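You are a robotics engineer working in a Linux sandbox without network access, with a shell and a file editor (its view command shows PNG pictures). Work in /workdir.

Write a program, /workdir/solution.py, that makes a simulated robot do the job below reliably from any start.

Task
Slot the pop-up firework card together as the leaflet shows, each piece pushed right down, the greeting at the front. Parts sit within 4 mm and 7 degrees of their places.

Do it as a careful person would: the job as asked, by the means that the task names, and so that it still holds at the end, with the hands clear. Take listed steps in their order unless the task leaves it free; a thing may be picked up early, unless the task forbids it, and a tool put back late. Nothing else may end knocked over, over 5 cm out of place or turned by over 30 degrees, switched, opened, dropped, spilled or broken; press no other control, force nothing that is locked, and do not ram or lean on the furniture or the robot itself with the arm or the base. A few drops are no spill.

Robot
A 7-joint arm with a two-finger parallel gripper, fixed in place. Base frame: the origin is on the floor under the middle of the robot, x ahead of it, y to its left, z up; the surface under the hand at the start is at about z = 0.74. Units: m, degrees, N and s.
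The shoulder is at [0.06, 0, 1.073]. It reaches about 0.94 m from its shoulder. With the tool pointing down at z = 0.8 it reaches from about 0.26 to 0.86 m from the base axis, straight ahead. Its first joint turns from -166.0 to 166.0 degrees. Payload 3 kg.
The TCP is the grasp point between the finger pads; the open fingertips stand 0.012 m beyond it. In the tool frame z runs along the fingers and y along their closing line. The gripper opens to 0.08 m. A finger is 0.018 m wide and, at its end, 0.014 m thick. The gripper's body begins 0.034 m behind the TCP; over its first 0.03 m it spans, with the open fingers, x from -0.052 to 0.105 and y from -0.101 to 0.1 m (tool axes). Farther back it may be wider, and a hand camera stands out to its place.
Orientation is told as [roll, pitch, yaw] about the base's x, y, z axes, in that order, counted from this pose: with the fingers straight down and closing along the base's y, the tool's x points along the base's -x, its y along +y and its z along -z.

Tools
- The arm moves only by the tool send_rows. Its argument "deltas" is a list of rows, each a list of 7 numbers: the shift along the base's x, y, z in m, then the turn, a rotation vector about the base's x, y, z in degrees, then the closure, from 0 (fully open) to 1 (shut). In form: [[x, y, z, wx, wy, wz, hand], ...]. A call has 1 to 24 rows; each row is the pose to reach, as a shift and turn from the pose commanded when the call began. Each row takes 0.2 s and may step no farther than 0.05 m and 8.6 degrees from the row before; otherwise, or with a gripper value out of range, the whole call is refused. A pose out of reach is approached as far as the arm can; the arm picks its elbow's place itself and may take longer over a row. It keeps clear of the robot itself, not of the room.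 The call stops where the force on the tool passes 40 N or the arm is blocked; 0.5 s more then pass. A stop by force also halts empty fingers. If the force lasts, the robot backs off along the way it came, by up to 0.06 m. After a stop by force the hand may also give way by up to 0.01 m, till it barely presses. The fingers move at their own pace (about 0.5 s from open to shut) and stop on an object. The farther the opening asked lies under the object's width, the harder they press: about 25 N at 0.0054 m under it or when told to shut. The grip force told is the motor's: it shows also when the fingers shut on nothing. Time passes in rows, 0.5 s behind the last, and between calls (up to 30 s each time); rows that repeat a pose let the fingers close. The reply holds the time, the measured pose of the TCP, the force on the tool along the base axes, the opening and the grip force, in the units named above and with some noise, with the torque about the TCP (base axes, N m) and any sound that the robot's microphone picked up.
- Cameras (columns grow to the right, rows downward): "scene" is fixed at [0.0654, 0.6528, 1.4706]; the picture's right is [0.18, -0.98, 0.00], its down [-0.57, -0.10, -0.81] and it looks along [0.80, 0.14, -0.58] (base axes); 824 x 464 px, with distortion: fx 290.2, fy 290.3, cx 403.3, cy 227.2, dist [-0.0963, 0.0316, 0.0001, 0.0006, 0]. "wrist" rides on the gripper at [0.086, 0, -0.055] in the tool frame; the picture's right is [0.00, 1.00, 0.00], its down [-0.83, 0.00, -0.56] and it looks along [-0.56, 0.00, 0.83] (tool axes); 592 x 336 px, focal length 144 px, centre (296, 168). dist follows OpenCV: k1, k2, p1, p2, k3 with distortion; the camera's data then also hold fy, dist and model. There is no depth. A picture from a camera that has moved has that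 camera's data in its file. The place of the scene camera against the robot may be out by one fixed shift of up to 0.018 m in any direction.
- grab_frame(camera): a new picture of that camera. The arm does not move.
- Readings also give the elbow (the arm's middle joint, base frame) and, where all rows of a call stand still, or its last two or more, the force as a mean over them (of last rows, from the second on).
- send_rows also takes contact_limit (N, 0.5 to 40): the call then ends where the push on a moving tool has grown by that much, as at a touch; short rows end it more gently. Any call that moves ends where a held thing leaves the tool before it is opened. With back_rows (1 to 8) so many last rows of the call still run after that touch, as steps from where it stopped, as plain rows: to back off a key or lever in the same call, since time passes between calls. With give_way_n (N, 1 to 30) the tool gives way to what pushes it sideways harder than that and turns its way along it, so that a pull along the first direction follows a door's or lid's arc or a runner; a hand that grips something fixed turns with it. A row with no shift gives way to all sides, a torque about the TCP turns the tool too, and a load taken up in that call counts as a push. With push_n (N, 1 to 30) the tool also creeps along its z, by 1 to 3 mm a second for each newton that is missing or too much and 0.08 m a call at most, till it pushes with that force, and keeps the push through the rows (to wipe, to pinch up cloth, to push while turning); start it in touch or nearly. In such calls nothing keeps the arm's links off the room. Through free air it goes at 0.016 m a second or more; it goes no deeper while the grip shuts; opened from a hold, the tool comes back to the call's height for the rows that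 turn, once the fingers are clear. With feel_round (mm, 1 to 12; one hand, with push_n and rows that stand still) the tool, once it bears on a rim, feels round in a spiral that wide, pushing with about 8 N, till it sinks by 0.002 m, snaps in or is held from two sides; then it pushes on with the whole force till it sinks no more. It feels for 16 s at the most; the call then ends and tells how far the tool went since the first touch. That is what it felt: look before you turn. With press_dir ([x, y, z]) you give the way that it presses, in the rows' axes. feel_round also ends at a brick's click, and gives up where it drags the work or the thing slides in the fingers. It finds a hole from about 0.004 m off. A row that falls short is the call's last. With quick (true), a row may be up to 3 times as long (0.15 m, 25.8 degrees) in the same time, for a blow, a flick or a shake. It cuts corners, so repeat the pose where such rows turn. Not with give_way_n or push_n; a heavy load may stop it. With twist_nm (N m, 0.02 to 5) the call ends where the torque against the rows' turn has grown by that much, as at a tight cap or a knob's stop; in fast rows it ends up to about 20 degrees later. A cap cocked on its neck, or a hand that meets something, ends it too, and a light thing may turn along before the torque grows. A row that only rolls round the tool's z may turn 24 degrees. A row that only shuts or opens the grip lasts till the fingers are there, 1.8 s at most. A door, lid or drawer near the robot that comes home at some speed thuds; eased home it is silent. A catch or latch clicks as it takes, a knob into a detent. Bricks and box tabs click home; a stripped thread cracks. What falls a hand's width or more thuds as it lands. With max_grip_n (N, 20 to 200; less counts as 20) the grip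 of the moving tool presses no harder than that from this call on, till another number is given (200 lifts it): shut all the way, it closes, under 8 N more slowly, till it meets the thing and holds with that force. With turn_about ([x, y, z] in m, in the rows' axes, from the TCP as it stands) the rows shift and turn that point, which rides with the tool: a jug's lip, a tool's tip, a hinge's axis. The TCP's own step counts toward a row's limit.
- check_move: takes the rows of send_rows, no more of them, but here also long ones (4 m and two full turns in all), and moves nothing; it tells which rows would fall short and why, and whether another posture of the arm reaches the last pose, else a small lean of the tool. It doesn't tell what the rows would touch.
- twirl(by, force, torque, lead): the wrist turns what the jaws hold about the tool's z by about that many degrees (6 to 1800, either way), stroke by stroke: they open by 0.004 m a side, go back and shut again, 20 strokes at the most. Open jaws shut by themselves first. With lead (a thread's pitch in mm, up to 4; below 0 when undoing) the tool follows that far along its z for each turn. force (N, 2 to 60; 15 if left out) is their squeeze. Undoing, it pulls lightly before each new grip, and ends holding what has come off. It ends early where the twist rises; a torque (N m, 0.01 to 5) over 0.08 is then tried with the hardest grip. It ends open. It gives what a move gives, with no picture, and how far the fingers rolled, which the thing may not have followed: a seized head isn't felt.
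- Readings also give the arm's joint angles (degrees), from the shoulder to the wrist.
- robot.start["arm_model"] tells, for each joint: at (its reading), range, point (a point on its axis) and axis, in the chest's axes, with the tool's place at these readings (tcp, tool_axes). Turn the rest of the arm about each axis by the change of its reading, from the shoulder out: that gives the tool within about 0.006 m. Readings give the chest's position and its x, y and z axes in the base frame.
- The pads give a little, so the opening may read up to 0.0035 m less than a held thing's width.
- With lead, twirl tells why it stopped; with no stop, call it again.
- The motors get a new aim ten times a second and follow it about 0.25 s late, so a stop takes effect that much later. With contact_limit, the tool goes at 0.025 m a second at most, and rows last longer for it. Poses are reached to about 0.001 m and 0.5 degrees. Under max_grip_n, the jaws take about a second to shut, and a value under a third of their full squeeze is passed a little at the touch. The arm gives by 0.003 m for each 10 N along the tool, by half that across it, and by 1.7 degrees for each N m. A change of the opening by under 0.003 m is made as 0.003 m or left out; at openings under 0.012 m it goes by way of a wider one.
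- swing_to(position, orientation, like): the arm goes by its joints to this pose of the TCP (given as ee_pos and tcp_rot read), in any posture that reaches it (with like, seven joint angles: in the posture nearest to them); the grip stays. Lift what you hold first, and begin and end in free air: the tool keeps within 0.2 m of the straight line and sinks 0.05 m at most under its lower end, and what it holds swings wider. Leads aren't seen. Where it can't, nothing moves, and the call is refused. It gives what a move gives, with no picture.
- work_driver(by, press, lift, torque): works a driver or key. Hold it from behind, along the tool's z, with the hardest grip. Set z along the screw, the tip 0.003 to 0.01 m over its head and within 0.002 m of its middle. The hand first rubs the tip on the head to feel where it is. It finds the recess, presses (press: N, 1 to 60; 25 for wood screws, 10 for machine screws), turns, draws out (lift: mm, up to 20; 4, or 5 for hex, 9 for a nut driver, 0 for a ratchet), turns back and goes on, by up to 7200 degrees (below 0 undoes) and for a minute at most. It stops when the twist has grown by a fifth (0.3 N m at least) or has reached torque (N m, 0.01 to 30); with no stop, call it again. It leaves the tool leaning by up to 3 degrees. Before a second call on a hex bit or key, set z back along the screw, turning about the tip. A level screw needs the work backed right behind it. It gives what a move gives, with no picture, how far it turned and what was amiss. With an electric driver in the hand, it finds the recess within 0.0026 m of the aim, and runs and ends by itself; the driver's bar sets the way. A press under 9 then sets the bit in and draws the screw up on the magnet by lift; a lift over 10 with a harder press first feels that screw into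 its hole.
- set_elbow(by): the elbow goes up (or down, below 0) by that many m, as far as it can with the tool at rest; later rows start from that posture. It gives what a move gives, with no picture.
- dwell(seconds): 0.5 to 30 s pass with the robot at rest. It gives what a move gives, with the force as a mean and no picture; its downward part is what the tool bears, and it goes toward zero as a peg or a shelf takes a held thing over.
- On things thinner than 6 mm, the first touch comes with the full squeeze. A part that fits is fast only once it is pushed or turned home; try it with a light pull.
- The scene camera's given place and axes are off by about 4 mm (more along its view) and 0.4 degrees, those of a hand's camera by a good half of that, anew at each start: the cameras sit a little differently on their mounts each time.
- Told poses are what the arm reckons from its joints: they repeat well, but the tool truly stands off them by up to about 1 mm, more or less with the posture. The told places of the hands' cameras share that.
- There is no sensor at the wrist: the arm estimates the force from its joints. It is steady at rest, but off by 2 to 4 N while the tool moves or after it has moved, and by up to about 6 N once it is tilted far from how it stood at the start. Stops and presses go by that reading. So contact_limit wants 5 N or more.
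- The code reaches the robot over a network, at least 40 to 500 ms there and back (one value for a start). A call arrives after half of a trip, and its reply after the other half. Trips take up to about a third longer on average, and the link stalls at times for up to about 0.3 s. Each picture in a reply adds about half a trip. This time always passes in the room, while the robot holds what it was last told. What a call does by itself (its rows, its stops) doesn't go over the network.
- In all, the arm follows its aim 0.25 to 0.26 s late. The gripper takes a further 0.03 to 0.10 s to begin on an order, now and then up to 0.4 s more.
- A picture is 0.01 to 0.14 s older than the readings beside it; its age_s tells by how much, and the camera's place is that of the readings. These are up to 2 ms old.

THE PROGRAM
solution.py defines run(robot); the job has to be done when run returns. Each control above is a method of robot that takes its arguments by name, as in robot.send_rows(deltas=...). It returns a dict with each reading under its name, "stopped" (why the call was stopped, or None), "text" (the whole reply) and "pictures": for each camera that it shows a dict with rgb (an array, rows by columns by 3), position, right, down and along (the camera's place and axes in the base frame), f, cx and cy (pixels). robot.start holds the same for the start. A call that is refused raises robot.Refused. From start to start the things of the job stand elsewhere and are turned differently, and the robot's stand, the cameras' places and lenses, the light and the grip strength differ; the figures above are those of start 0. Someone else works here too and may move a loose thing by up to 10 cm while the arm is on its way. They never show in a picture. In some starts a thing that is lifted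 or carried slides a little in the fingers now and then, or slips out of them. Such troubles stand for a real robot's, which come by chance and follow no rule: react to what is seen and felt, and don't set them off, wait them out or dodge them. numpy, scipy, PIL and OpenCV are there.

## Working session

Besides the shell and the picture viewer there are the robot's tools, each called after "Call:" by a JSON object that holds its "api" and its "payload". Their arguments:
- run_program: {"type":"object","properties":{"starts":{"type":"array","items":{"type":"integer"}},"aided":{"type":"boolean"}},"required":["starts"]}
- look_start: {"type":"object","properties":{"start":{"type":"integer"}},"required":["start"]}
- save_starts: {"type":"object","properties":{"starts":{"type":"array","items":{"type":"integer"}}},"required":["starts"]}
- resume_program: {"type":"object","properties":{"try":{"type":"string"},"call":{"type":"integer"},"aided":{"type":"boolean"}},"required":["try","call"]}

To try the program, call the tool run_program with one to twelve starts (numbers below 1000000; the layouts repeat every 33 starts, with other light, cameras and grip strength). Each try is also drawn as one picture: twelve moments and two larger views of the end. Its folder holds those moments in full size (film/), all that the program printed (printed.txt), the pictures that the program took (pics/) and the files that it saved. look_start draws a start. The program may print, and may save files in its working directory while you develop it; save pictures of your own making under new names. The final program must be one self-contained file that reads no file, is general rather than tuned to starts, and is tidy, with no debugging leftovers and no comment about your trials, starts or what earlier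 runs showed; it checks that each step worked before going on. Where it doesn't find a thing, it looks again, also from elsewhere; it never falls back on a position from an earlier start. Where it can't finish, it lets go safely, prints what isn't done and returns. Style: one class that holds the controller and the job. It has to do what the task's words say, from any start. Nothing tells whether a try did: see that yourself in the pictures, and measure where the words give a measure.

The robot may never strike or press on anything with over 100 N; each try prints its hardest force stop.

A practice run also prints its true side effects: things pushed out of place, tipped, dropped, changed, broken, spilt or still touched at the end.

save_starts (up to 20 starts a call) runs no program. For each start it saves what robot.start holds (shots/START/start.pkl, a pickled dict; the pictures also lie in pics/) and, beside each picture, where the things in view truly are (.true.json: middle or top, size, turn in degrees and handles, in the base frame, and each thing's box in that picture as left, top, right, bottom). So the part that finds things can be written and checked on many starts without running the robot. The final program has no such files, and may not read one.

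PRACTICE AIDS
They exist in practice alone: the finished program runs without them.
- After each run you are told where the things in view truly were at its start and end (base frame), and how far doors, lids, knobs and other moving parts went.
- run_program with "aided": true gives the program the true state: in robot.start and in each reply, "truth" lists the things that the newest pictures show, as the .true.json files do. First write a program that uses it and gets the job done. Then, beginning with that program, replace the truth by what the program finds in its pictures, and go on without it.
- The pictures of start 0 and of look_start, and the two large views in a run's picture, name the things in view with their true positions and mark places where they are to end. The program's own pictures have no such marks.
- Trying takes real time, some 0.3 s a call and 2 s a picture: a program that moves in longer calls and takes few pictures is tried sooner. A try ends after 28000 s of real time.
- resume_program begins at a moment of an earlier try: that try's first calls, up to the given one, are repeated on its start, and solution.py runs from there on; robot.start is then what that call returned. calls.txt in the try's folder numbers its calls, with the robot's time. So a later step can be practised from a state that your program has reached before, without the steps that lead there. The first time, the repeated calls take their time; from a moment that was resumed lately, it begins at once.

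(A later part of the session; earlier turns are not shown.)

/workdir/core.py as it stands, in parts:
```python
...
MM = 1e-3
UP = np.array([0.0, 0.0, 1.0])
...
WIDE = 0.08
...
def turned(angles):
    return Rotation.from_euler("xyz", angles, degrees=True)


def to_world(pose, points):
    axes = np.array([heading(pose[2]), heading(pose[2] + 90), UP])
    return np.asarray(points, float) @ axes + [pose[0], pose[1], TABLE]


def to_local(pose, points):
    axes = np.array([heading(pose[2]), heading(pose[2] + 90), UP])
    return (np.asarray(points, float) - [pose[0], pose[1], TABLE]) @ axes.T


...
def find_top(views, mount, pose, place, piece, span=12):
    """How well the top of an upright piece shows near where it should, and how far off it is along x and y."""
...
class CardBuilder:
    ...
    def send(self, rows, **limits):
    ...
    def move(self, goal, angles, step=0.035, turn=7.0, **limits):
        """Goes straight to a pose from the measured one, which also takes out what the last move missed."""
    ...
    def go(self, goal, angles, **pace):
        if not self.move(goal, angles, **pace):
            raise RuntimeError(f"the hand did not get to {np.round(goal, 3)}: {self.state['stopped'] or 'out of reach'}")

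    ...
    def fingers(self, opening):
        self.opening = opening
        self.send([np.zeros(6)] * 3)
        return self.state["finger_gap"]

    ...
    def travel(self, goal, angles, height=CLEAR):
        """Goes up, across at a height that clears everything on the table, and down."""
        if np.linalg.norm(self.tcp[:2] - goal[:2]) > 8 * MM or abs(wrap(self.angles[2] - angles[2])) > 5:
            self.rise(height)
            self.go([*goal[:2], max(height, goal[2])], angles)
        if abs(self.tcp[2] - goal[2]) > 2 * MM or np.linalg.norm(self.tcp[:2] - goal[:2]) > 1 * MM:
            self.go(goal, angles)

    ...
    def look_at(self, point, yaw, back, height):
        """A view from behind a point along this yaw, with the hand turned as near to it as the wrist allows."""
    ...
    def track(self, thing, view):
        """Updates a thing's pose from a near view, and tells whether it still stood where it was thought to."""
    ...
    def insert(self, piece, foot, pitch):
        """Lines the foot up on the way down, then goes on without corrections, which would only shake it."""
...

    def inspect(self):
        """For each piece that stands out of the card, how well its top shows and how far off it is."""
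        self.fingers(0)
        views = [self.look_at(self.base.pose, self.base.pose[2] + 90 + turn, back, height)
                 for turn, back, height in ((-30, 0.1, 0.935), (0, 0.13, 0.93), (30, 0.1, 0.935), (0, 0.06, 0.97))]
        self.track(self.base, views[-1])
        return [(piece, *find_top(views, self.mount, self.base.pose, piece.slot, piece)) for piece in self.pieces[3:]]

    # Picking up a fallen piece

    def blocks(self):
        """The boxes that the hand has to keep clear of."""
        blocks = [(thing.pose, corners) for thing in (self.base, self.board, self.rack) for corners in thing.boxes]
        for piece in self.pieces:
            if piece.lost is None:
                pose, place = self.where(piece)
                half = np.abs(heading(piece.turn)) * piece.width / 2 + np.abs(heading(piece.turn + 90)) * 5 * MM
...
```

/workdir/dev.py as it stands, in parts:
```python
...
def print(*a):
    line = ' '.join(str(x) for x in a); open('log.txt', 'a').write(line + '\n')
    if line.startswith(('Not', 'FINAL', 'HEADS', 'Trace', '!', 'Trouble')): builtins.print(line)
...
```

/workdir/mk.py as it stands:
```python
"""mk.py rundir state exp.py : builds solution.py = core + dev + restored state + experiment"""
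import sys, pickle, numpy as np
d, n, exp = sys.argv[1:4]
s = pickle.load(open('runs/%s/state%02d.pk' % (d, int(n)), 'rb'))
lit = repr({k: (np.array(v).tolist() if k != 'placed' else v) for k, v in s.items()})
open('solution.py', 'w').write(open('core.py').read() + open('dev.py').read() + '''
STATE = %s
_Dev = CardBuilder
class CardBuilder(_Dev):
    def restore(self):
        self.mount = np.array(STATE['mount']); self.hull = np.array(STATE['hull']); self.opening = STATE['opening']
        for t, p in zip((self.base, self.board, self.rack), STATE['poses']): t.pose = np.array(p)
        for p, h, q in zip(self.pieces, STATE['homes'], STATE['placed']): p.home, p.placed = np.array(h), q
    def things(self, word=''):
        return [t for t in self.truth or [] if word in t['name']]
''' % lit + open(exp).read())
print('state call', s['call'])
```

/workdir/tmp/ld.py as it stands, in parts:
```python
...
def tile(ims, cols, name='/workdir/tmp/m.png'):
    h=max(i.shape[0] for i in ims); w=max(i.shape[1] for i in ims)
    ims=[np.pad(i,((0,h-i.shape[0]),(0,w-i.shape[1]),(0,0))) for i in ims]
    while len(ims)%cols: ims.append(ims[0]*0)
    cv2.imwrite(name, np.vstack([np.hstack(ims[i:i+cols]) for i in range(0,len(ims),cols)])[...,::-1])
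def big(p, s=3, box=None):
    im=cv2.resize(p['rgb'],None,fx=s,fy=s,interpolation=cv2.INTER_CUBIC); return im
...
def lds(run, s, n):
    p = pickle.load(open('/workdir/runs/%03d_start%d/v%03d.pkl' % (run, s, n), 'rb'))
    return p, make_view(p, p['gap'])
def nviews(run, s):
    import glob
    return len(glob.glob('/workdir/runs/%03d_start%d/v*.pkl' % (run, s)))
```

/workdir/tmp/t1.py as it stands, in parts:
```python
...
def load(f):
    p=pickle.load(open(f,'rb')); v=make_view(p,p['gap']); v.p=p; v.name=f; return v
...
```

View /workdir/tmp/m.png

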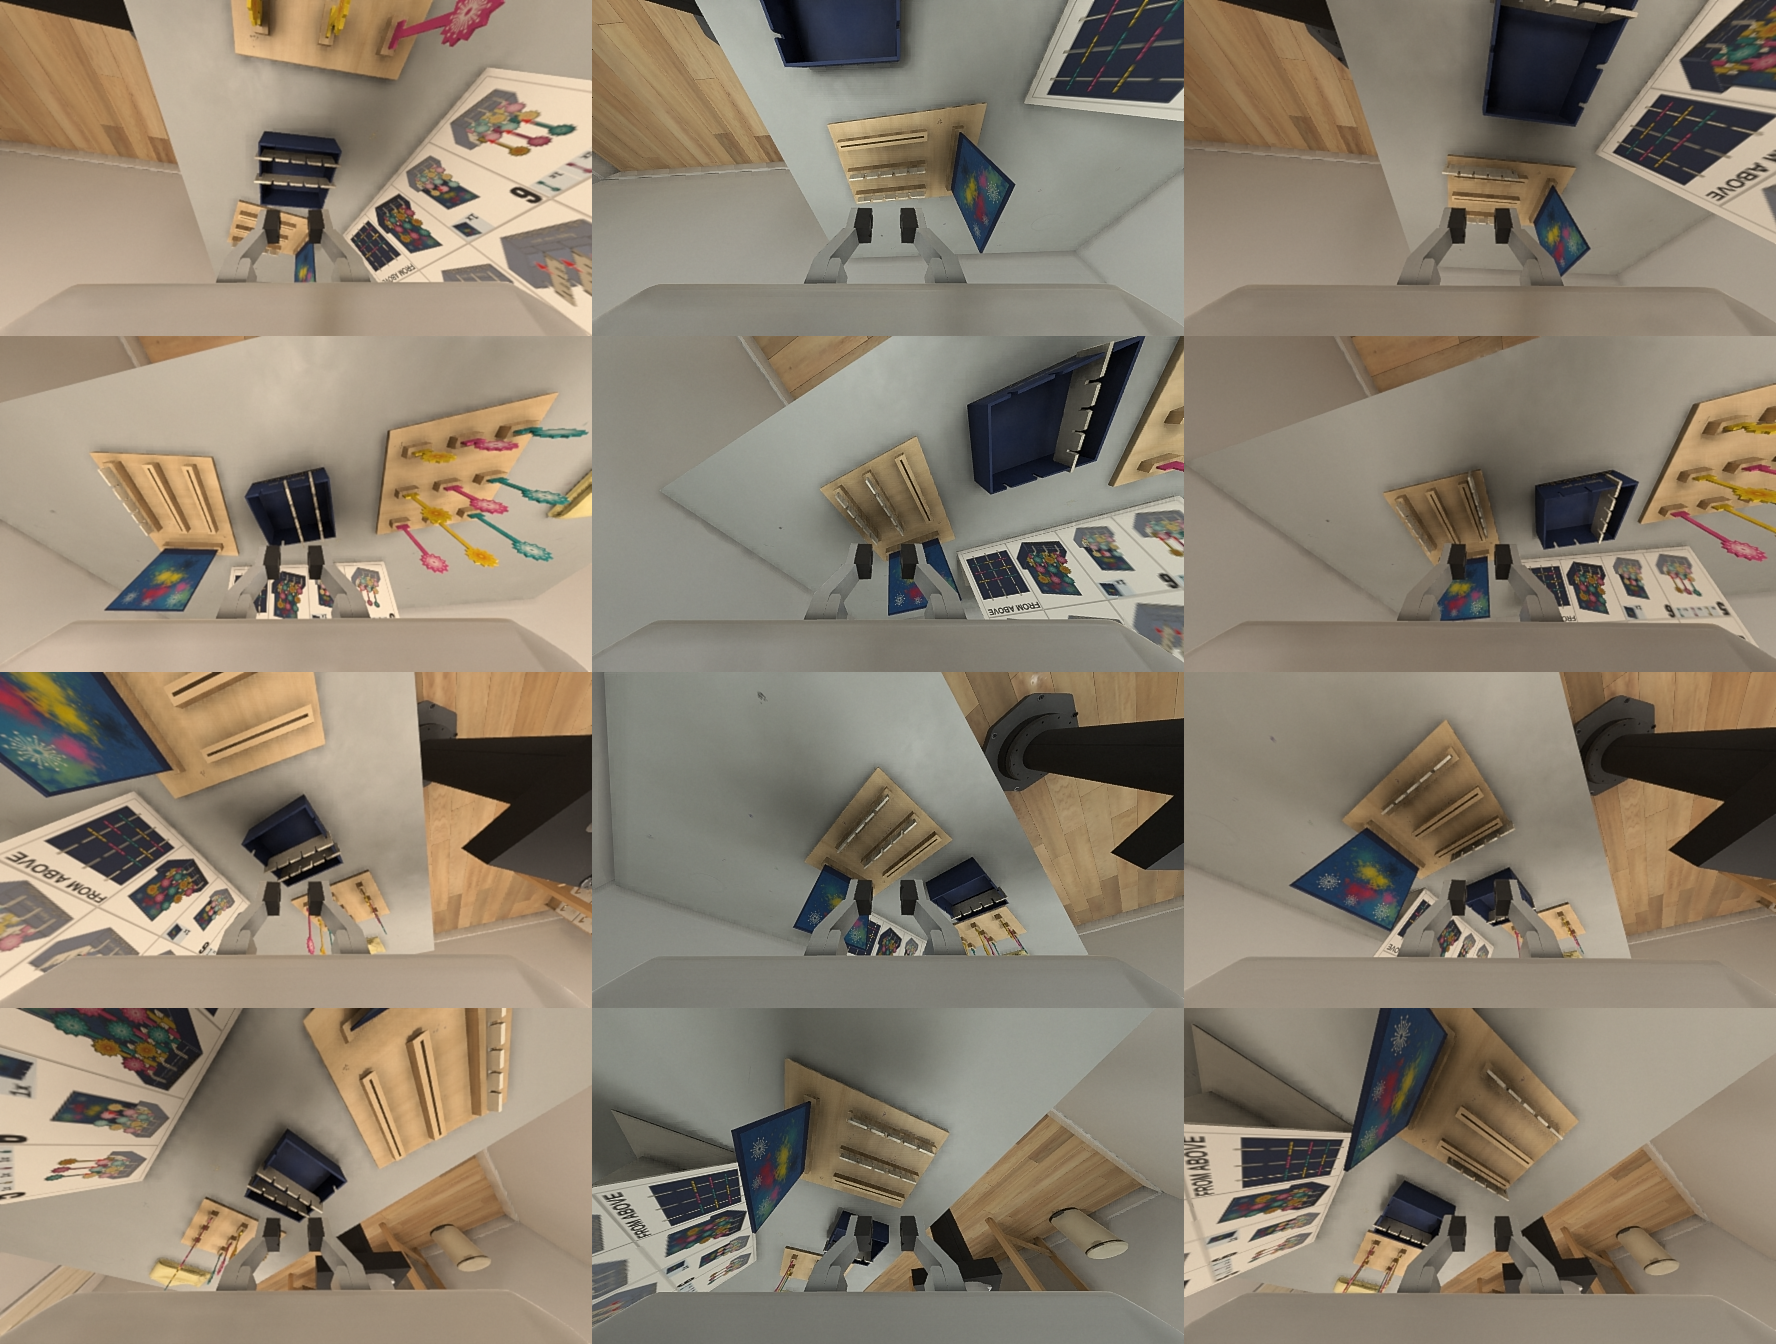

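```bash
cd /workdir && for s in 5 13 17; do echo == $s; grep -E "CARD|insert|FINAL|  slide" runs/028_start$s/log.txt | sed -e 's/^ *//' | awk '/^slide/{s=$0} /^insert/{i=$0} /^CARD/{print s " " i; print "      " $0} /^FINAL/{print}' | tail -21 | cut -c1-150; done
```

```text
== 5
slide [-0.31  0.15  0.22] insert True off [-0.6 -0.2  0.9] [ 0.3  0.1 -0.2] [-0.4, -0.3, 1.2]
      CARD -41,0/0 -1,0/0 38,0/0 | -1,-0/1 
slide [-0.06 -0.99  1.64] insert True off [ 0.5  0.2 -1.3] [ 0.  -0.1  0.1] [-1.8, 0.5, 1.2]
      CARD -41,0/0 -1,0/0 39,0/0 | -1,-0/0 -1,+0/0 
slide [-0.07 -0.07 -0.  ] insert True off [ 0.2 -0.   0. ] [ 0.2 -0.1 -0.1] [-0.4, -0.7, -0.3]
      CARD -41,0/0 -1,1/0 39,0/0 | -1,+0/0 -1,+0/0 -1,+1/0 
slide [-0.56 -0.25  0.18] insert True off [ 0.5 -0.2 -0. ] [-0.1 -0.1  0.1] [-1.0, -0.7, 0.4]
      CARD -41,0/0 -1,1/0 38,0/0 | -1,+0/0 -1,+0/0 -1,+0/0 -5,+0/5 
slide [-0.36  0.05  0.24] insert True off [-0.4 -0.3  0.5] [ 0.  0. -0.] [-1.0, 0.1, 0.2]
      CARD -41,0/0 -1,0/0 38,0/0 | -1,-0/0 -2,+1/0 -1,+0/0 -5,+0/5 -5,+0/5 
slide [-0.15  0.19  0.21] insert True off [0.5 0.1 1.1] [ 0.  -0.1  0.3] [-0.2, -0.7, 0.8]
      CARD -41,0/0 -1,0/0 39,0/0 | -1,-0/0 -2,+1/0 -0,+1/0 -5,+0/5 -5,+0/5 -1,-1/2 
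slide [-0.11 -0.04  0.05] insert True off [-0.9 -0.1  0.2] [0.  0.5 0. ] [1.0, 0.3, 3.5]
      CARD -41,0/3 -1,0/0 39,0/0 | -2,+1/3 -2,+1/0 -0,+1/0 -6,+0/8 -5,+0/5 -1,+1/0 -8,-0/8 
slide [-0.33 -0.45 -0.09] insert True off [ 0.5 -0.7 -0.5] [ 0.  -0.2  0. ] [-0.8, -0.2, 1.1]
      CARD -41,0/4 -1,0/0 39,0/0 | -3,+0/4 -1,+0/0 -0,+1/0 -6,+0/9 -2,-0/0 -1,+1/0 -8,+0/9 -1,+1/1 
slide [-0.25 -0.05  0.13] insert True off [ 0.9  0.2 -0.1] [ 0.1 -0.3 -0.1] [0.5, -0.7, 1.1]
      CARD -41,0/4 -1,0/0 39,0/0 | -4,+0/9 -1,+0/0 -0,+1/0 -7,-0/9 -2,-0/0 -1,+1/0 -9,-0/9 -0,-1/1 -0,+4/5 
slide [-0.34 -0.62  0.24] insert True off [-0.1 -0.  -0.2] [ 0.2  0.  -0.1] [0.7, -1.3, 1.3]
      CARD -41,0/0 -1,0/0 39,1/0 | -3,+0/4 -1,+0/0 -1,+0/0 +2,-1/5 -1,+1/1 -1,+1/0 -5,+0/5 +3,+0/5 +0,+5/5 bd -2,-1/0
FINAL -41,0/0 -1,-1/0 39,0/0 | -3,-0/4 -1,-0/0 -1,+0/0 +2,-1/5 -1,+0/1 -1,+0/0 -5,-0/5 +3,+0/5 +0,+4/5 bd -2,-1/0
== 13
slide [-0.31  0.04  0.16] insert True off [ 0.2  0.7 -0.1] [ 0.2 -0.1  0. ] [-0.6, 0.0, 0.2]
      CARD -39,0/0 1,0/0 41,-1/0 | +0,+0/1 
slide [-0.83 -0.58  0.1 ] insert True off [-0.2 -0.1 -0.6] [0.3 0.3 0. ] [-1.1, 0.2, -0.7]
      CARD -39,0/0 0,-1/0 41,-1/0 | +0,-0/0 +0,-1/0 
slide [0.2  0.45 0.13] insert True off [-0.3 -0.1  1.3] [ 0.1  0.1 -0.1] [-0.4, -0.5, -1.1]
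      CARD -39,0/0 0,0/0 41,-1/0 | -0,+0/0 -0,-0/0 -0,-1/1 
slide [-0.2   0.11  0.18] insert True off [-0.   0.2  0.7] [-0.3  0.1  0.4] [1.2, 1.0, -0.8]
      CARD -39,0/0 0,0/0 41,0/0 | +0,+0/0 +0,-0/0 +0,+0/0 -1,+1/1 
slide [0.27 0.77 0.28] insert True off [ 0.3 -0.1  0.7] [-0.2  0.1  0.4] [0.6, 0.3, -1.3]
      CARD -39,0/0 0,-1/0 41,0/0 | +0,-0/0 +0,-1/0 +0,+0/0 +1,-0/0 +1,-3/4 
slide [-0.74 -0.63  0.05] insert True off [-0.4  0.5 -0.3] [ 0.   0.  -0.2] [-0.7, 1.8, 0.3]
      CARD -39,0/0 0,0/0 40,-1/0 | +0,+0/0 +0,-0/0 +0,-1/0 +1,+0/0 +1,-2/4 +1,+2/5 
slide [0.15 0.38 0.15] insert True off [-0.  -0.4  0.8] [ 0.1  0.2 -0. ] [0.6, 0.5, -1.2]
      CARD -40,0/0 -1,-1/0 39,-1/0 | -0,-0/0 -0,-1/0 -0,-1/0 -1,-0/0 +0,-3/4 +0,+2/5 -1,-4/5 
slide [-0.02 -1.84  0.1 ] insert True off [ 0.1  0.3 -2. ] [ 0.4 -0.1  0.1] [0.1, -0.1, -0.6]
      CARD -39,0/0 1,-1/0 40,-1/0 | +0,-0/0 +0,-1/0 +0,-1/0 -1,-0/0 +0,-3/5 +0,+2/5 -0,-4/5 -0,-1/0 
slide [-0.19  0.21  0.28] insert True off [ 0.2 -0.   0.1] [ 0.2 -0.3 -0.5] [0.0, -0.3, -0.2]
      CARD -39,0/0 1,-1/0 41,0/0 | +0,-0/0 +0,-0/0 +0,+0/0 -0,-0/0 +1,-3/5 +1,+2/5 -0,-4/5 -0,-0/0 +1,-2/2 
slide [ 0.02  0.2  -0.03] insert True off [-0.1  0.1  0.7] [0.1 0.2 0.4] [-0.1, 1.6, -1.9]
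      CARD -39,0/0 1,0/0 41,0/0 | +0,-0/0 +0,+0/0 +0,-0/0 -0,-0/0 +1,-3/5 +1,+3/5 -1,-4/5 -0,+0/0 +1,-2/3 bd +0,+0/0
FINAL -39,-1/0 1,0/0 41,-1/0 | +0,-1/0 +0,-0/0 +0,-1/0 -0,-1/0 +1,-3/5 +1,+2/5 -1,-5/5 +0,-0/0 +1,-3/3 bd +0,-0/0
== 17
slide [-0.3   0.22  0.25] insert True off [0.4 0.3 0.9] [ 0.  -0.2  0.1] [2.2, 0.0, 1.0]
      CARD -40,0/0 0,0/0 39,0/0 | -0,+1/0 
slide [-0.24  0.44  0.32] insert True off [-0.4  0.1  0.2] [ 0.1  0.2 -0.1] [0.8, -1.3, 1.5]
      CARD -40,0/0 -1,0/0 40,0/0 | +0,+0/0 -1,-0/0 
slide [0.08 0.47 0.18] insert True off [-0.6  0.2  0.4] [0.  0.1 0. ] [0.7, 0.0, 1.7]
      CARD -40,-1/0 -1,0/0 39,0/0 | +0,-0/0 -1,-1/0 -3,+0/5 
slide [-0.64 -0.23  0.23] insert True off [ 0.8 -0.8 -0.1] [ 0.1 -0.2 -0.4] [0.5, -1.2, 0.7]
      CARD -40,0/0 -1,1/0 39,1/0 | +1,-0/0 -1,-0/0 -3,+1/5 +3,-0/5 
slide [-0.01  0.08  0.05] insert True off [ 0.4 -0.1 -0. ] [ 0.  0. -0.] [-0.2, -0.1, -0.4]
      CARD -40,0/0 0,0/0 39,1/0 | +1,-0/0 -1,-0/0 -3,+1/5 +3,-0/5 -0,-0/1 
slide [-0.29  0.05  0.19] insert True off [-0.7  0.2  0.3] [-0.1  0.1  0.3] [-1.3, 0.1, 0.9]
      CARD -40,0/0 0,0/0 39,0/0 | +1,-1/0 -1,-0/0 -1,+0/0 +3,-1/5 +0,-0/1 -1,-1/1 
slide [0.03 0.11 0.06] insert True off [ 0.3 -0.6 -0.2] [ 0.1 -0.  -0. ] [-0.3, 1.4, 0.9]
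      CARD -40,0/0 0,0/0 39,1/0 | +1,-0/0 -0,-0/0 -1,+1/0 +4,-1/6 +0,+0/1 -1,+0/0 +5,-1/5 
slide [-0.51 -0.39  0.09] insert True off [ 0.1  0.4 -0.5] [0.3 0.1 0. ] [-1.0, -0.1, -0.8]
      CARD -39,0/0 0,0/0 40,1/0 | +1,-0/0 -0,-0/0 -1,+1/0 +3,-0/5 +0,+0/1 -1,+0/0 +3,-1/3 +0,-0/1 
slide [-0.2  -0.06  0.1 ] insert True off [ 0.7  1.1 -0.3] [ 0.3 -0.   0. ] [1.2, -0.3, 0.8]
      CARD -40,0/0 0,0/0 39,0/0 | +1,-1/0 -0,-0/0 -0,+1/0 +4,-1/6 +0,-0/1 -1,+1/0 +5,-1/6 +2,-0/2 +0,+2/3 
slide [ 0.12  0.38 -0.1 ] insert True off [-0.4  0.1  0.1] [ 0.  -0.   0.1] [0.0, 0.2, 1.8]
      CARD -40,0/0 0,1/0 40,1/0 | +1,+0/0 -2,+1/5 -1,+1/0 +0,-1/0 +4,-0/5 +1,+0/1 -4,-1/5 -5,+0/5 +0,+5/5 bd -0,-0/0
FINAL -40,0/0 -1,0/0 39,0/0 | +0,-0/0 -3,+0/5 -1,+0/0 -1,-1/0 +3,-1/5 -0,-0/1 -5,-1/5 -6,-0/5 -0,+4/5 bd -1,-0/0
```

```bash
cd /workdir && cp core.py tmp/core_v18.py && cat tmp/e7.py | head -40; for s in 5 13 17 6 18; do tail -2 runs/028_start$s/calls.txt | cut -c1-120; grep -E "^(HEADS|FINAL)" runs/028_start$s/log.txt; done
cd tmp && cat > a.py <<'E'
from ld import *
ims=[]
s=17;n=nviews(28,s)
for i in range(n-4,n):
    p,v=lds(28,s,i); ims.append(big(p,1.6))
tile(ims,2)
E
python3 a.py
```

```text
    fuse = None
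    def send(self, rows, **k):
        if self.held and self.fuse is not None and self.held.lost is None:
            if self.fuse < len(rows):
                n, self.fuse = self.fuse, None
                rows = [[*map(float, r), 1.0 if i < n else 0.9] for i, r in enumerate(list(rows)[:n + 3])] 
                self.state = self.robot.send_rows(deltas=rows); self.state = self.robot.send_rows(deltas=[[0, 0, 0, 0, 0, 0, 0.9]] * 2)
                piece, self.held = self.held, None; piece.lost = self.tcp; self.opening = 0.008
                raise LookupError('dropped %s at %s' % (piece.name[:11], (to_local(self.board.pose, self.tcp) * 1e3).round()))
            self.fuse -= len(rows)
        return super().send(rows, **k)
    def take(self, piece):
        self.fuse = int(self.rng.integers(LO, HI)) if 'cut' in piece.name else None
        return super().take(piece)
    def build(self):
        self.restore(); self.rng = np.random.default_rng(SEED)
        for step in (self.pieces[i:i + 3] for i in range(0, 13, 3)):
            for piece in step * 2:
                if not piece.placed:
                    self.install(piece)
            for piece in step:
                if not piece.placed: print('! FAILED', piece.name)
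        self.inspect()
SEED, LO, HI = 1, 4, 26
587 848.1 s send_rows
588 848.4 s grab_frame
HEADS 0.58(-3.6,+2.4) 0.51(-0.3,+3.8) 0.57(+0.7,+1.4) 0.80(+5.4,+0.7) 0.61(+0.5,+1.3) 0.58(+0.4,+2.5) 0.74(-7.7,+0.4) 0.74(+9.4,+2.8) 0.86(+1.9,+10.0) 0.00(-0.0,+0.0)
FINAL -41,0/0 -1,-1/0 39,0/0 | -3,-0/4 -1,-0/0 -1,+0/0 +2,-1/5 -1,+0/1 -1,+0/0 -5,-0/5 +3,+0/5 +0,+4/5 bd -2,-1/0
582 772.3 s send_rows
583 772.5 s grab_frame
HEADS 0.44(-0.6,+2.5) 0.45(+0.4,+4.0) 0.53(+1.5,+2.3) 0.76(+1.0,+1.3) 0.52(+0.3,-3.8) 0.55(+0.9,+7.2) 0.76(-0.7,-5.4) 0.70(+0.2,+1.4) 0.93(-0.3,-3.4) 0.00(-0.0,+0.0)
FINAL -39,-1/0 1,0/0 41,-1/0 | +0,-1/0 +0,-0/0 +0,-1/0 -0,-1/0 +1,-3/5 +1,+2/5 -1,-5/5 +0,-0/0 +1,-3/3 bd +0,-0/0
530 749.1 s send_rows
531 749.4 s grab_frame
HEADS 0.57(+0.4,+1.1) 0.54(-4.0,+1.5) 0.59(+0.6,+0.5) 0.80(+0.6,+0.2) 0.63(+6.2,+1.0) 0.66(+0.4,+0.6) 0.75(-7.7,+1.0) 0.80(-9.0,+1.4) 0.84(-0.3,+8.6) 0.00(-0.0,+0.0)
FINAL -40,0/0 -1,0/0 39,0/0 | +0,-0/0 -3,+0/5 -1,+0/0 -1,-1/0 +3,-1/5 -0,-0/1 -5,-1/5 -6,-0/5 -0,+4/5 bd -1,-0/0
619 766.9 s send_rows
620 766.9 s grab_frame
HEADS 0.50(-0.6,+1.9) 0.50(-0.6,+2.9) 0.52(+0.3,+0.7) 0.66(-0.1,+5.5) 0.60(-5.4,+1.5) 0.49(-3.6,+0.0) 0.77(-7.8,+1.2) 0.82(-9.4,+1.6) 0.79(-8.7,+0.7) 0.00(-0.0,+0.0)
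FINAL -40,0/0 1,0/0 40,0/0 | +1,-0/0 -0,-0/0 +0,-0/0 -0,+2/5 -3,-0/5 -3,-1/5 -5,-1/5 -5,+0/5 -4,+0/5 bd +1,+0/0
707 1007.3 s send_rows
708 1007.5 s grab_frame
HEADS 0.55(-0.8,+1.6) 0.56(-0.4,+2.2) 0.57(-0.1,+0.7) 0.84(-0.7,-0.0) 0.63(-6.3,+2.8) 0.51(-4.5,+0.5) 0.79(+0.4,-6.5) 0.84(-6.7,+0.9) 0.75(-8.6,+0.8) 0.00(-0.0,+0.0)
FINAL -40,0/0 -1,1/0 40,0/0 | -1,+0/0 -0,+0/0 -1,+0/0 -1,-0/1 -4,+0/5 -4,-0/5 -1,-3/5 -4,-0/4 -5,+1/5 bd -1,-0/0
```

View /workdir/tmp/m.png

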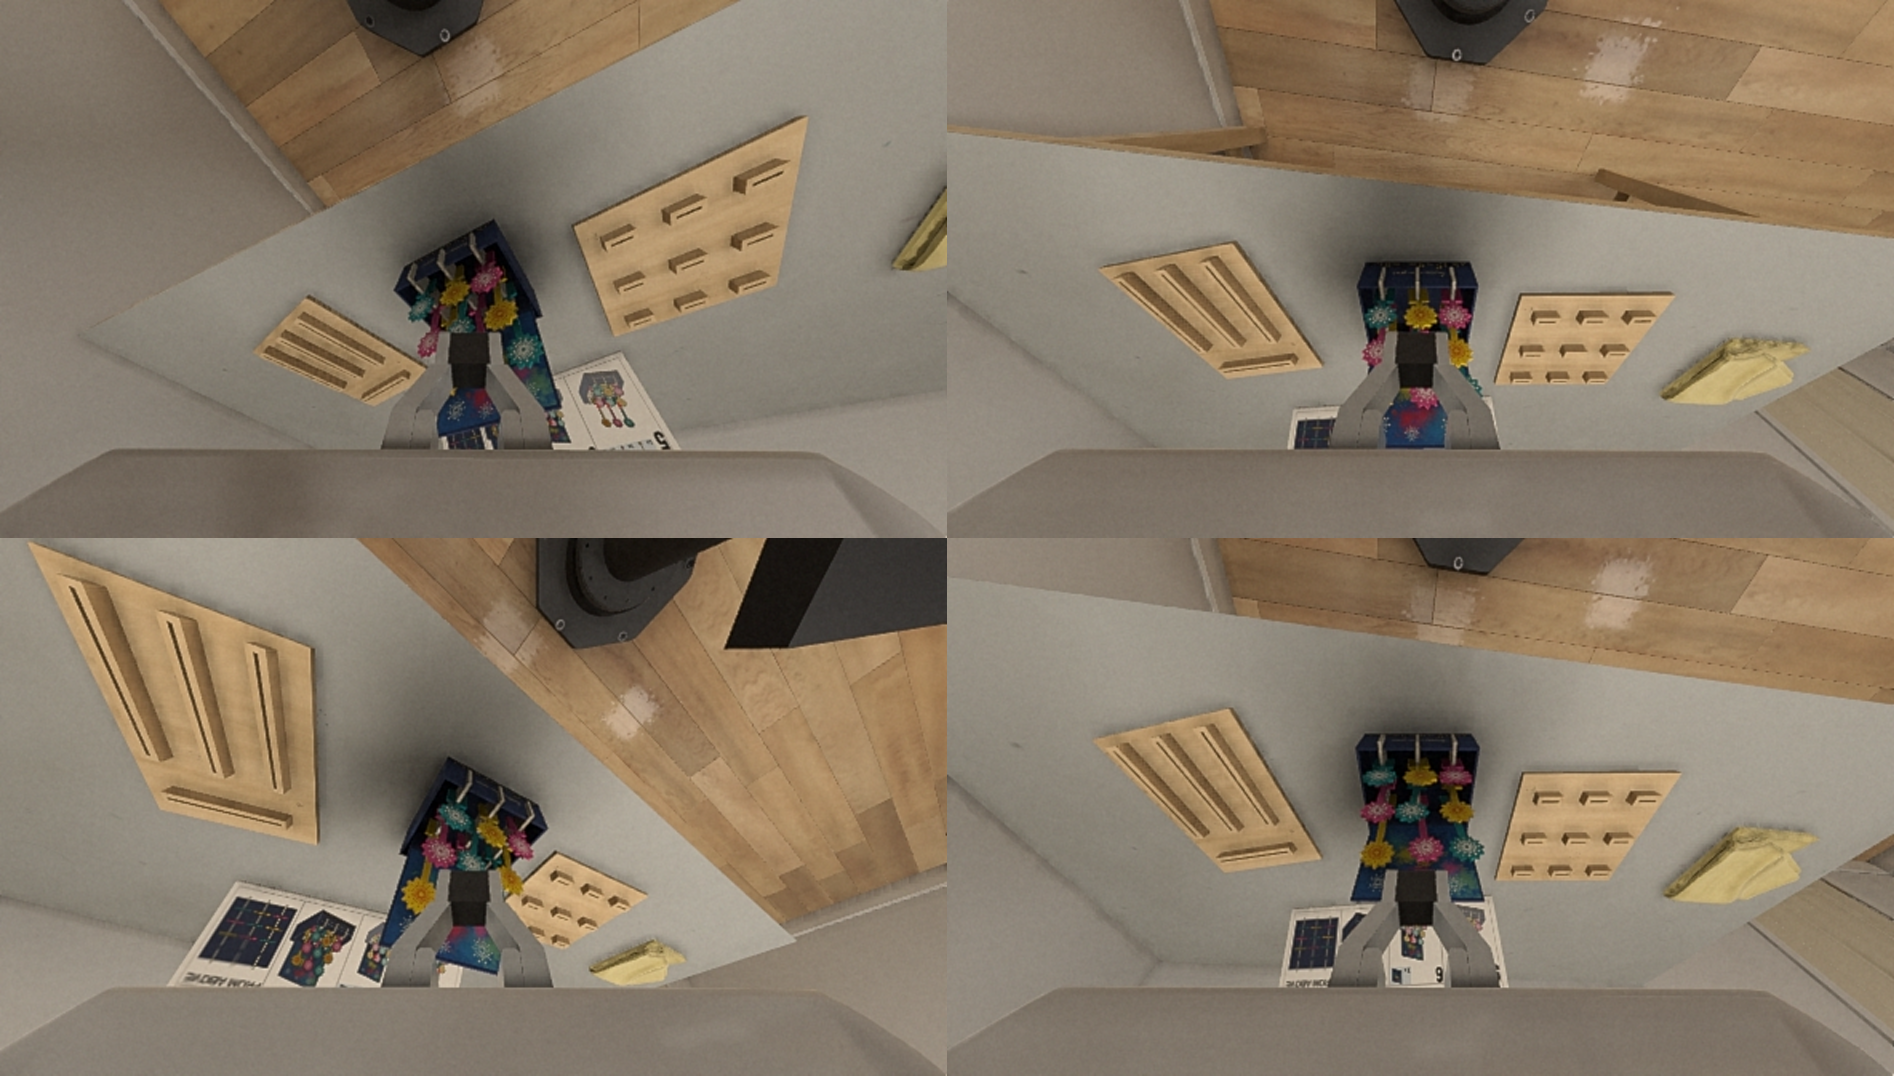

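```bash
cd /workdir && python3 - <<'E'
s=open('core.py').read()
a=s.index('    def inspect(self):'); b=s.index('    # Picking up a fallen piece')
new='''    # Standing leaning pieces up

    def inspect(self):
        """For each piece that stands out of the card, how well its top shows and how far off it is."""
        self.fingers(WIDE)
        views = [self.look_at(self.base.pose, self.base.pose[2] + 90 + turn, back, height)
                 for turn, back, height in ((-35, 0.075, 0.95), (35, 0.075, 0.95), (0, 0.06, 0.95))]
        self.track(self.base, views[-1])
        return [(piece, *find_top(views, self.mount, self.base.pose, piece.slot, piece)) for piece in self.pieces[3:]]

    def push_upright(self, piece, off):
        """Pushes a tall cut-out that leans sideways upright, with a fingertip's corner on the rim of its head."""
        def pose(aside, up):
            corner = to_world(self.base.pose, piece.slot + [side * aside, off[1], piece.height - 6 * MM + up])
            return corner - turned(angles).apply([0, side * 54 * MM, -12 * MM]), angles

        side = np.sign(off[0])
        angles = np.array([-25 * side, -25, self.base.pose[2] + 90])
        self.travel(*pose(abs(off[0]) + 15 * MM, 30 * MM))
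        self.go(*pose(abs(off[0]) + 15 * MM, 10 * MM), step=5 * MM)
        if self.move(*pose(abs(off[0]) + 15 * MM, 0), step=2 * MM, contact_limit=6):
            self.move(*pose(17 * MM, 0), step=0.7 * MM, contact_limit=6)
            self.move(*pose(12 * MM, 0), step=0.3 * MM, contact_limit=6)
            self.send([np.zeros(6)] * 3)
        self.move(*pose(16 * MM, 10 * MM), step=1.5 * MM)

    def cage(self, piece):
        """Closes the fingers loosely round the top of a piece, which stands it up if it leans forward or back."""
        def pose(forward, up):
            top = to_world(self.base.pose, piece.slot + [0, -forward, piece.height - 4 * MM + up])
            return top - turned(angles).apply(-8 * MM * UP), angles

        tall = piece is not self.backdrop
        angles = np.array([-20 * tall, 0, self.base.pose[2] + 180])
        self.fingers(22 * MM if tall else 30 * MM)
        self.travel(*pose(12 * MM * tall, 40 * MM))
        self.go(*pose(0, 14 * MM), step=5 * MM)
        if self.move(*pose(0, 0), step=2 * MM, contact_limit=6):
            for opening in np.linspace(self.opening, 9 * MM if tall else 6 * MM, 5)[1:]:
                self.fingers(opening)
            self.send([np.zeros(6)] * 3)
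        self.move(*pose(4 * MM * tall, 14 * MM), step=1.5 * MM)

'''
s=s[:a]+new+s[b:]
open('core.py','w').write(s)
E
cat > tmp/e8.py <<'E'
    def build(self):
        self.restore()
        for p in self.pieces: p.placed = True
        for k in range(7):
            r = self.inspect()[6:]
            xs = [(np.sign(d[0]) * p.slot[0], i) for i, (p, s, d) in enumerate(r[:3]) if abs(d[0]) > 3.5 * MM]
            ys = [i for i, (p, s, d) in enumerate(r) if abs(d[1]) > 4 * MM]
            if xs:
                p, s, d = r[min(xs)[1]]; print('! push', p.name); self.tag = 'push'; self.push_upright(p, d)
            elif ys:
                p, s, d = r[ys[0]]; print('! cage', p.name); self.tag = 'cage'; self.cage(p)
            else: break
E
python3 mk.py 028_start17 12 tmp/e8.py
```

```text
state call 485
```

Call:
{"api": "resume_program", "payload": {"try": "028_start17", "call": 531, "aided": true}}

```text
start 17: the program ran to its end; ended at 958 s after 110 calls; force stops 0; side effects: none; picture: runs/029_start17/film.png
truly, at the start (base frame, m): pop-up card base middle [0.473, 0.362, 0.765], turned 152.0 degrees; slotted card strut middle [0.655, 0.213, 0.763], turned 63.0 degrees; slotted card strut middle [0.708, 0.185, 0.763], turned 63.0 degrees; slotted card strut middle [0.761, 0.157, 0.763], turned 63.0 degrees; short firework cut-out middle [0.295, 0.535, 0.781], turned -38.0 degrees; short firework cut-out middle [0.347, 0.494, 0.781], turned -38.0 degrees; short firework cut-out middle [0.244, 0.576, 0.781], turned -38.0 degrees; medium firework cut-out middle [0.394, 0.553, 0.794], turned -38.0 degrees; medium firework cut-out middle [0.29, 0.635, 0.794], turned -38.0 degrees; medium firework cut-out middle [0.342, 0.594,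 0.794], turned -38.0 degrees; tall firework cut-out middle [0.337, 0.695, 0.807], turned -38.0 degrees; tall firework cut-out middle [0.441, 0.614, 0.807], turned -38.0 degrees; tall firework cut-out middle [0.389, 0.654, 0.807], turned -38.0 degrees; night sky backdrop middle [0.764, 0.294, 0.818], turned -27.0 degrees; cut-out board middle [0.342, 0.594, 0.751], turned -38.0 degrees
truly, at the end (base frame, m): pop-up card base middle [0.473, 0.364, 0.765], turned -39.0 degrees; slotted card strut middle [0.442, 0.389, 0.776], turned 51.0 degrees; slotted card strut middle [0.473, 0.364, 0.776], turned 51.0 degrees; slotted card strut middle [0.504, 0.338, 0.776], turned 51.0 degrees; short firework cut-out middle [0.417, 0.359, 0.798], turned -39.0 degrees; short firework cut-out middle [0.448, 0.334, 0.798], turned -39.0 degrees; short firework cut-out middle [0.479, 0.309, 0.798], turned -39.0 degrees; medium firework cut-out middle [0.431, 0.382, 0.811], turned -39.0 degrees; medium firework cut-out middle [0.467, 0.351, 0.811], turned -39.0 degrees; medium firework cut-out middle [0.495, 0.327, 0.811], turned -35.0 degrees; tall firework cut-out middle [0.448, 0.397, 0.824], turned -39.0 degrees; tall firework cut-out middle [0.479, 0.371, 0.824], turned -39.0 degrees; tall firework cut-out middle [0.51, 0.345, 0.824], turned -39.0 degrees; night sky backdrop middle [0.501, 0.398, 0.835], turned -39.0 degrees; cut-out board middle [0.341, 0.593, 0.751], turned -38.0 degrees; strut board middle [0.725, 0.221, 0.751], turned -28.0 degrees
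HEADS 0.54(-0.4,+2.1) 0.50(-3.5,+2.1) 0.47(+0.4,+1.1) 0.73(+0.0,+0.4) 0.57(+5.7,+1.2) 0.65(+0.3,+0.6) 0.71(-7.9,+0.8) 0.73(-8.5,+0.6) 0.79(+0.2,+8.5) 0.85(-0.0,+0.1)
FINAL -40,0/0 -1,0/0 39,0/0 | +0,+0/0 -3,+0/5 -1,+0/0 -1,-1/0 +3,-1/5 -0,-0/1 -5,-1/5 -6,-0/5 -0,+4/5 bd -1,-0/0
! push tall pink cut-out
HEADS 0.52(+1.3,+2.3) 0.52(+5.2,+2.2) 0.53(+0.5,+0.9) 0.72(-0.2,+0.6) 0.63(+6.0,+0.7) 0.64(+1.2,+0.5) 0.71(-7.8,+0.7) 0.74(+0.5,-0.2) 0.79(+0.1,+8.4) 0.84(+0.4,-0.3)
FINAL -40,-1/0 -1,0/0 39,0/0 | +0,-0/0 +2,+0/5 -2,+0/0 -1,-1/0 +3,-0/5 -0,-0/1 -5,-1/5 -1,-0/0 -0,+3/5 bd -1,-0/0
! push tall teal cut-out
HEADS 0.51(+0.7,+2.0) 0.52(+5.0,+2.4) 0.56(+0.4,+0.4) 0.70(-4.0,-0.3) 0.61(+6.4,+1.0) 0.63(+1.1,+0.7) 0.69(+6.1,+1.4) 0.74(+0.8,+0.7) 0.79(+0.2,+8.5) 0.86(+0.5,-0.2)
FINAL -40,-1/0 -1,0/0 39,0/0 | +0,-0/0 +2,+1/5 -1,+0/0 -3,-1/5 +4,-0/5 -0,-0/1 +2,-0/3 -0,+1/0 +0,+4/5 bd -1,-0/0
! push tall teal cut-out
HEADS 0.50(+0.0,+2.2) 0.51(+4.6,+2.2) 0.55(+0.4,+0.7) 0.70(-4.9,-0.2) 0.59(+6.3,+0.6) 0.66(+1.3,+0.8) 0.62(-0.6,+9.0) 0.70(+0.8,+0.5) 0.80(+0.2,+8.3) 0.86(+0.7,-0.2)
FINAL -40,0/0 -1,0/0 39,0/0 | -0,-1/0 +2,+1/5 -1,+0/0 -4,+0/5 +4,+0/5 -0,-0/1 -1,+4/5 -1,+0/0 +0,+4/5 bd -1,-0/0
! cage tall teal cut-out
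HEADS 0.53(-1.7,+1.8) 0.50(+1.8,+2.3) 0.50(-0.3,+1.0) 0.71(-5.5,+2.9) 0.59(+5.9,-1.3) 0.65(+1.0,-2.0) 0.69(+0.6,-7.1) 0.87(+0.4,-7.0) 0.83(+0.3,-7.6) 0.74(+0.6,+10.2)
FINAL -41,1/0 0,0/0 39,0/0 | -1,-0/0 -0,+1/0 -1,+0/0 -4,+1/6 +3,-1/6 -1,-1/3 -1,-3/5 -0,-4/5 -0,-4/5 bd -0,+5/5
! cage tall teal cut-out
HEADS 0.53(-1.2,+1.9) 0.50(+1.0,+2.4) 0.49(+0.7,+1.5) 0.67(-5.1,+2.4) 0.59(+5.5,+3.9) 0.68(-0.2,-4.2) 0.70(+0.3,-6.6) 0.84(+0.3,-7.2) 0.84(+0.1,-7.3) 0.85(+0.6,-0.1)
FINAL -41,0/0 0,0/0 39,0/0 | -1,+0/0 +0,+1/0 -0,+1/0 -3,+1/6 +4,+2/6 -1,-2/5 -1,-3/5 -0,-4/5 -0,-4/5 bd -0,-0/0
! cage tall teal cut-out
HEADS 0.51(-1.1,+1.7) 0.50(+1.7,+1.9) 0.52(+0.0,+0.8) 0.69(-5.4,+1.5) 0.64(+5.9,+1.1) 0.68(+0.0,-3.2) 0.69(+0.3,-6.9) 0.87(+0.4,-7.0) 0.84(+0.2,-7.4) 0.74(+0.2,+10.2)
FINAL -40,0/0 -1,0/0 40,0/0 | -1,-0/0 -1,+0/0 -1,+1/0 -5,+0/5 +3,-1/5 -0,-1/4 -1,-3/5 -1,-4/5 -0,-4/5 bd -1,+5/5
! cage tall teal cut-out
```

```bash
cd /workdir && cat > tmp/tr.py <<'E'
import sys,pickle,numpy as np
sys.path.insert(0,'/workdir')
from core import *
np.set_printoptions(suppress=True, linewidth=200, precision=1)
d=sys.argv[1]; a,b=int(sys.argv[2]),int(sys.argv[3])
tr=pickle.load(open('runs/%s/trace.pk'%d,'rb')); import glob
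pose=pickle.load(open(sorted(glob.glob('runs/%s/v*.pkl'%d))[-1],'rb'))['poses'][0]
for i,t in list(enumerate(tr))[a:b]:
    if len(sys.argv)>4 and not t[0].startswith(sys.argv[4]): continue
    print(i,t[0],to_local(pose,t[2])*1e3,np.array(t[3])-[0,0,pose[2]],t[4],'%.1f'%(t[5]*1e3),t[6])
E
python3 tmp/tr.py 029_start17 0 62 | grep -v inspect; grep -E "STOP|SOUND" runs/029_start17/log.txt
```

```text
4 push [-66.9  -1.1 205.6] [  25.2  -25.1 -269.6] [-0.4, -1.8, -2.0] 79.9 762.7
5 push [-67.1  -2.  196.2] [  25.1  -25.2 -269.6] [0.2, -1.2, -0.9] 79.9 763.7
6 push [-67.3  -1.5 175.4] [  24.9  -24.7 -269.5] [-1.5, -0.2, -1.2] 79.9 765.5
7 push [-66.9  -1.2 165.8] [  25.1  -25.1 -269.5] [-0.6, -1.3, -0.4] 79.9 767.3
8 push [-59.7  -2.  166.6] [  25.   -25.2 -269.5] [-1.1, -1.4, 0.6] 79.7 770.3
9 push [-56.   -1.  166.7] [  24.5  -24.8 -269.2] [-3.8, -1.4, 1.3] 79.7 774.2
10 push [-56.   -1.  166.7] [  24.5  -24.8 -269.2] [-3.9, -1.4, 1.2] 79.7 775.6
11 push [-60.1  -1.9 174.9] [  25.2  -25.  -269.6] [-0.9, -1.5, -3.3] 79.9 777.8
18 push [-105.6   -1.   204.6] [  24.9  -25.2 -269.2] [-0.5, -1.5, -3.1] 79.9 794.2
19 push [-106.4   -2.4  196.4] [  24.9  -25.2 -269.2] [-1.5, -1.4, -1.7] 79.9 795.2
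20 push [-105.7   -1.8  175.5] [  25.   -25.  -269.8] [-0.9, -1.4, -1.0] 79.9 797.0
21 push [-106.    -0.9  166.6] [  24.9  -25.1 -269.8] [-1.8, -1.7, -0.6] 79.9 798.9
22 push [-100.5   -2.2  166.7] [  24.8  -24.7 -269.3] [-2.6, -0.5, 1.9] 79.7 801.5
23 push [-95.2  -1.3 167. ] [  24.9  -25.3 -269.4] [-1.3, -0.4, 3.4] 79.6 806.0
24 push [-95.2  -1.3 167. ] [  24.9  -25.3 -269.4] [-1.3, -0.4, 3.3] 79.6 807.5
25 push [-99.8  -2.  174.2] [  25.2  -24.6 -269.5] [-1.5, -2.3, -4.0] 79.9 809.7
31 push [ 25.9  -0.2 204.4] [ -24.8  -25.1 -269.3] [-1.2, 2.2, -0.8] 79.9 825.2
32 push [ 25.7   0.2 196.4] [ -24.8  -25.  -269.8] [0.0, 0.4, 0.4] 79.9 826.2
33 push [ 24.4   0.4 175.7] [ -25.5  -24.7 -269.4] [-1.0, 1.3, -0.2] 79.9 828.0
34 push [ 25.7   0.1 165.9] [ -24.8  -25.1 -269.7] [-0.8, 0.4, 0.5] 79.9 830.0
35 push [ 21.2  -0.3 167. ] [ -24.8  -25.1 -269.7] [-0.9, 0.7, 0.5] 79.9 832.2
36 push [ 16.4   0.1 166.7] [ -25.   -25.  -269.2] [-0.3, 0.3, 2.7] 79.7 836.5
37 push [ 16.4   0.1 166.7] [ -25.   -25.  -269.2] [-0.4, 0.3, 2.7] 79.7 838.0
38 push [ 19.9   0.3 174.4] [ -25.1  -24.9 -269.6] [-0.8, 1.7, -2.1] 79.9 840.2
45 cage [  0.5 -59.8 210.3] [  -0.3    0.  -269.6] [0.0, 0.2, 0.3] 21.8 856.0
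46 cage [-39.8  -3.  205.3] [ -20.     0.2 -179.5] [-0.6, -0.8, -0.9] 21.8 860.0
47 cage [-39.7  -1.6 183.8] [ -19.9    0.1 -179.6] [0.0, -1.5, -0.6] 21.8 861.0
48 cage [-39.4   9.5 160.1] [ -19.7   -0.3 -179.6] [0.6, -0.6, -1.3] 21.8 863.1
49 cage [-39.8   9.1 145.1] [ -20.4    0.  -179.6] [0.8, -0.6, -1.7] 21.8 865.5
50 cage [-39.9   9.  145.1] [ -20.3    0.  -179.6] [0.9, -0.6, -1.8] 18.7 866.9
51 cage [-39.9   9.  145.1] [ -20.3    0.  -179.6] [0.8, -0.5, -1.7] 15.8 868.3
52 cage [-39.9   9.  145.1] [ -20.3    0.  -179.6] [0.9, -0.7, -1.9] 11.9 869.9
53 cage [-39.9   9.  145.1] [ -20.3    0.  -179.6] [0.9, -0.6, -1.8] 9.7 871.3
54 cage [-39.9   9.  145.1] [ -20.3    0.  -179.6] [0.8, -0.6, -1.8] 9.7 872.8
55 cage [-39.5   6.  158.6] [ -19.9    0.2 -179.6] [-1.3, -0.3, -3.7] 9.7 875.6
61 cage [  0.2 -60.5 210.1] [  -0.1    0.  -269.8] [0.3, 0.4, -0.3] 22.3 892.5
   STOP stopped in row 4: the force on the tool changed by as much as was aske [0.449 0.397 0.897] [-1.1, -1.0, 1.3]
   STOP stopped in row 4: the force on the tool changed by as much as was aske [0.449 0.397 0.897] [-1.2, -1.6, 1.1]
   STOP stopped in row 5: the force on the tool changed by as much as was aske [0.449 0.397 0.897] [-1.4, -1.2, -0.6]
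```

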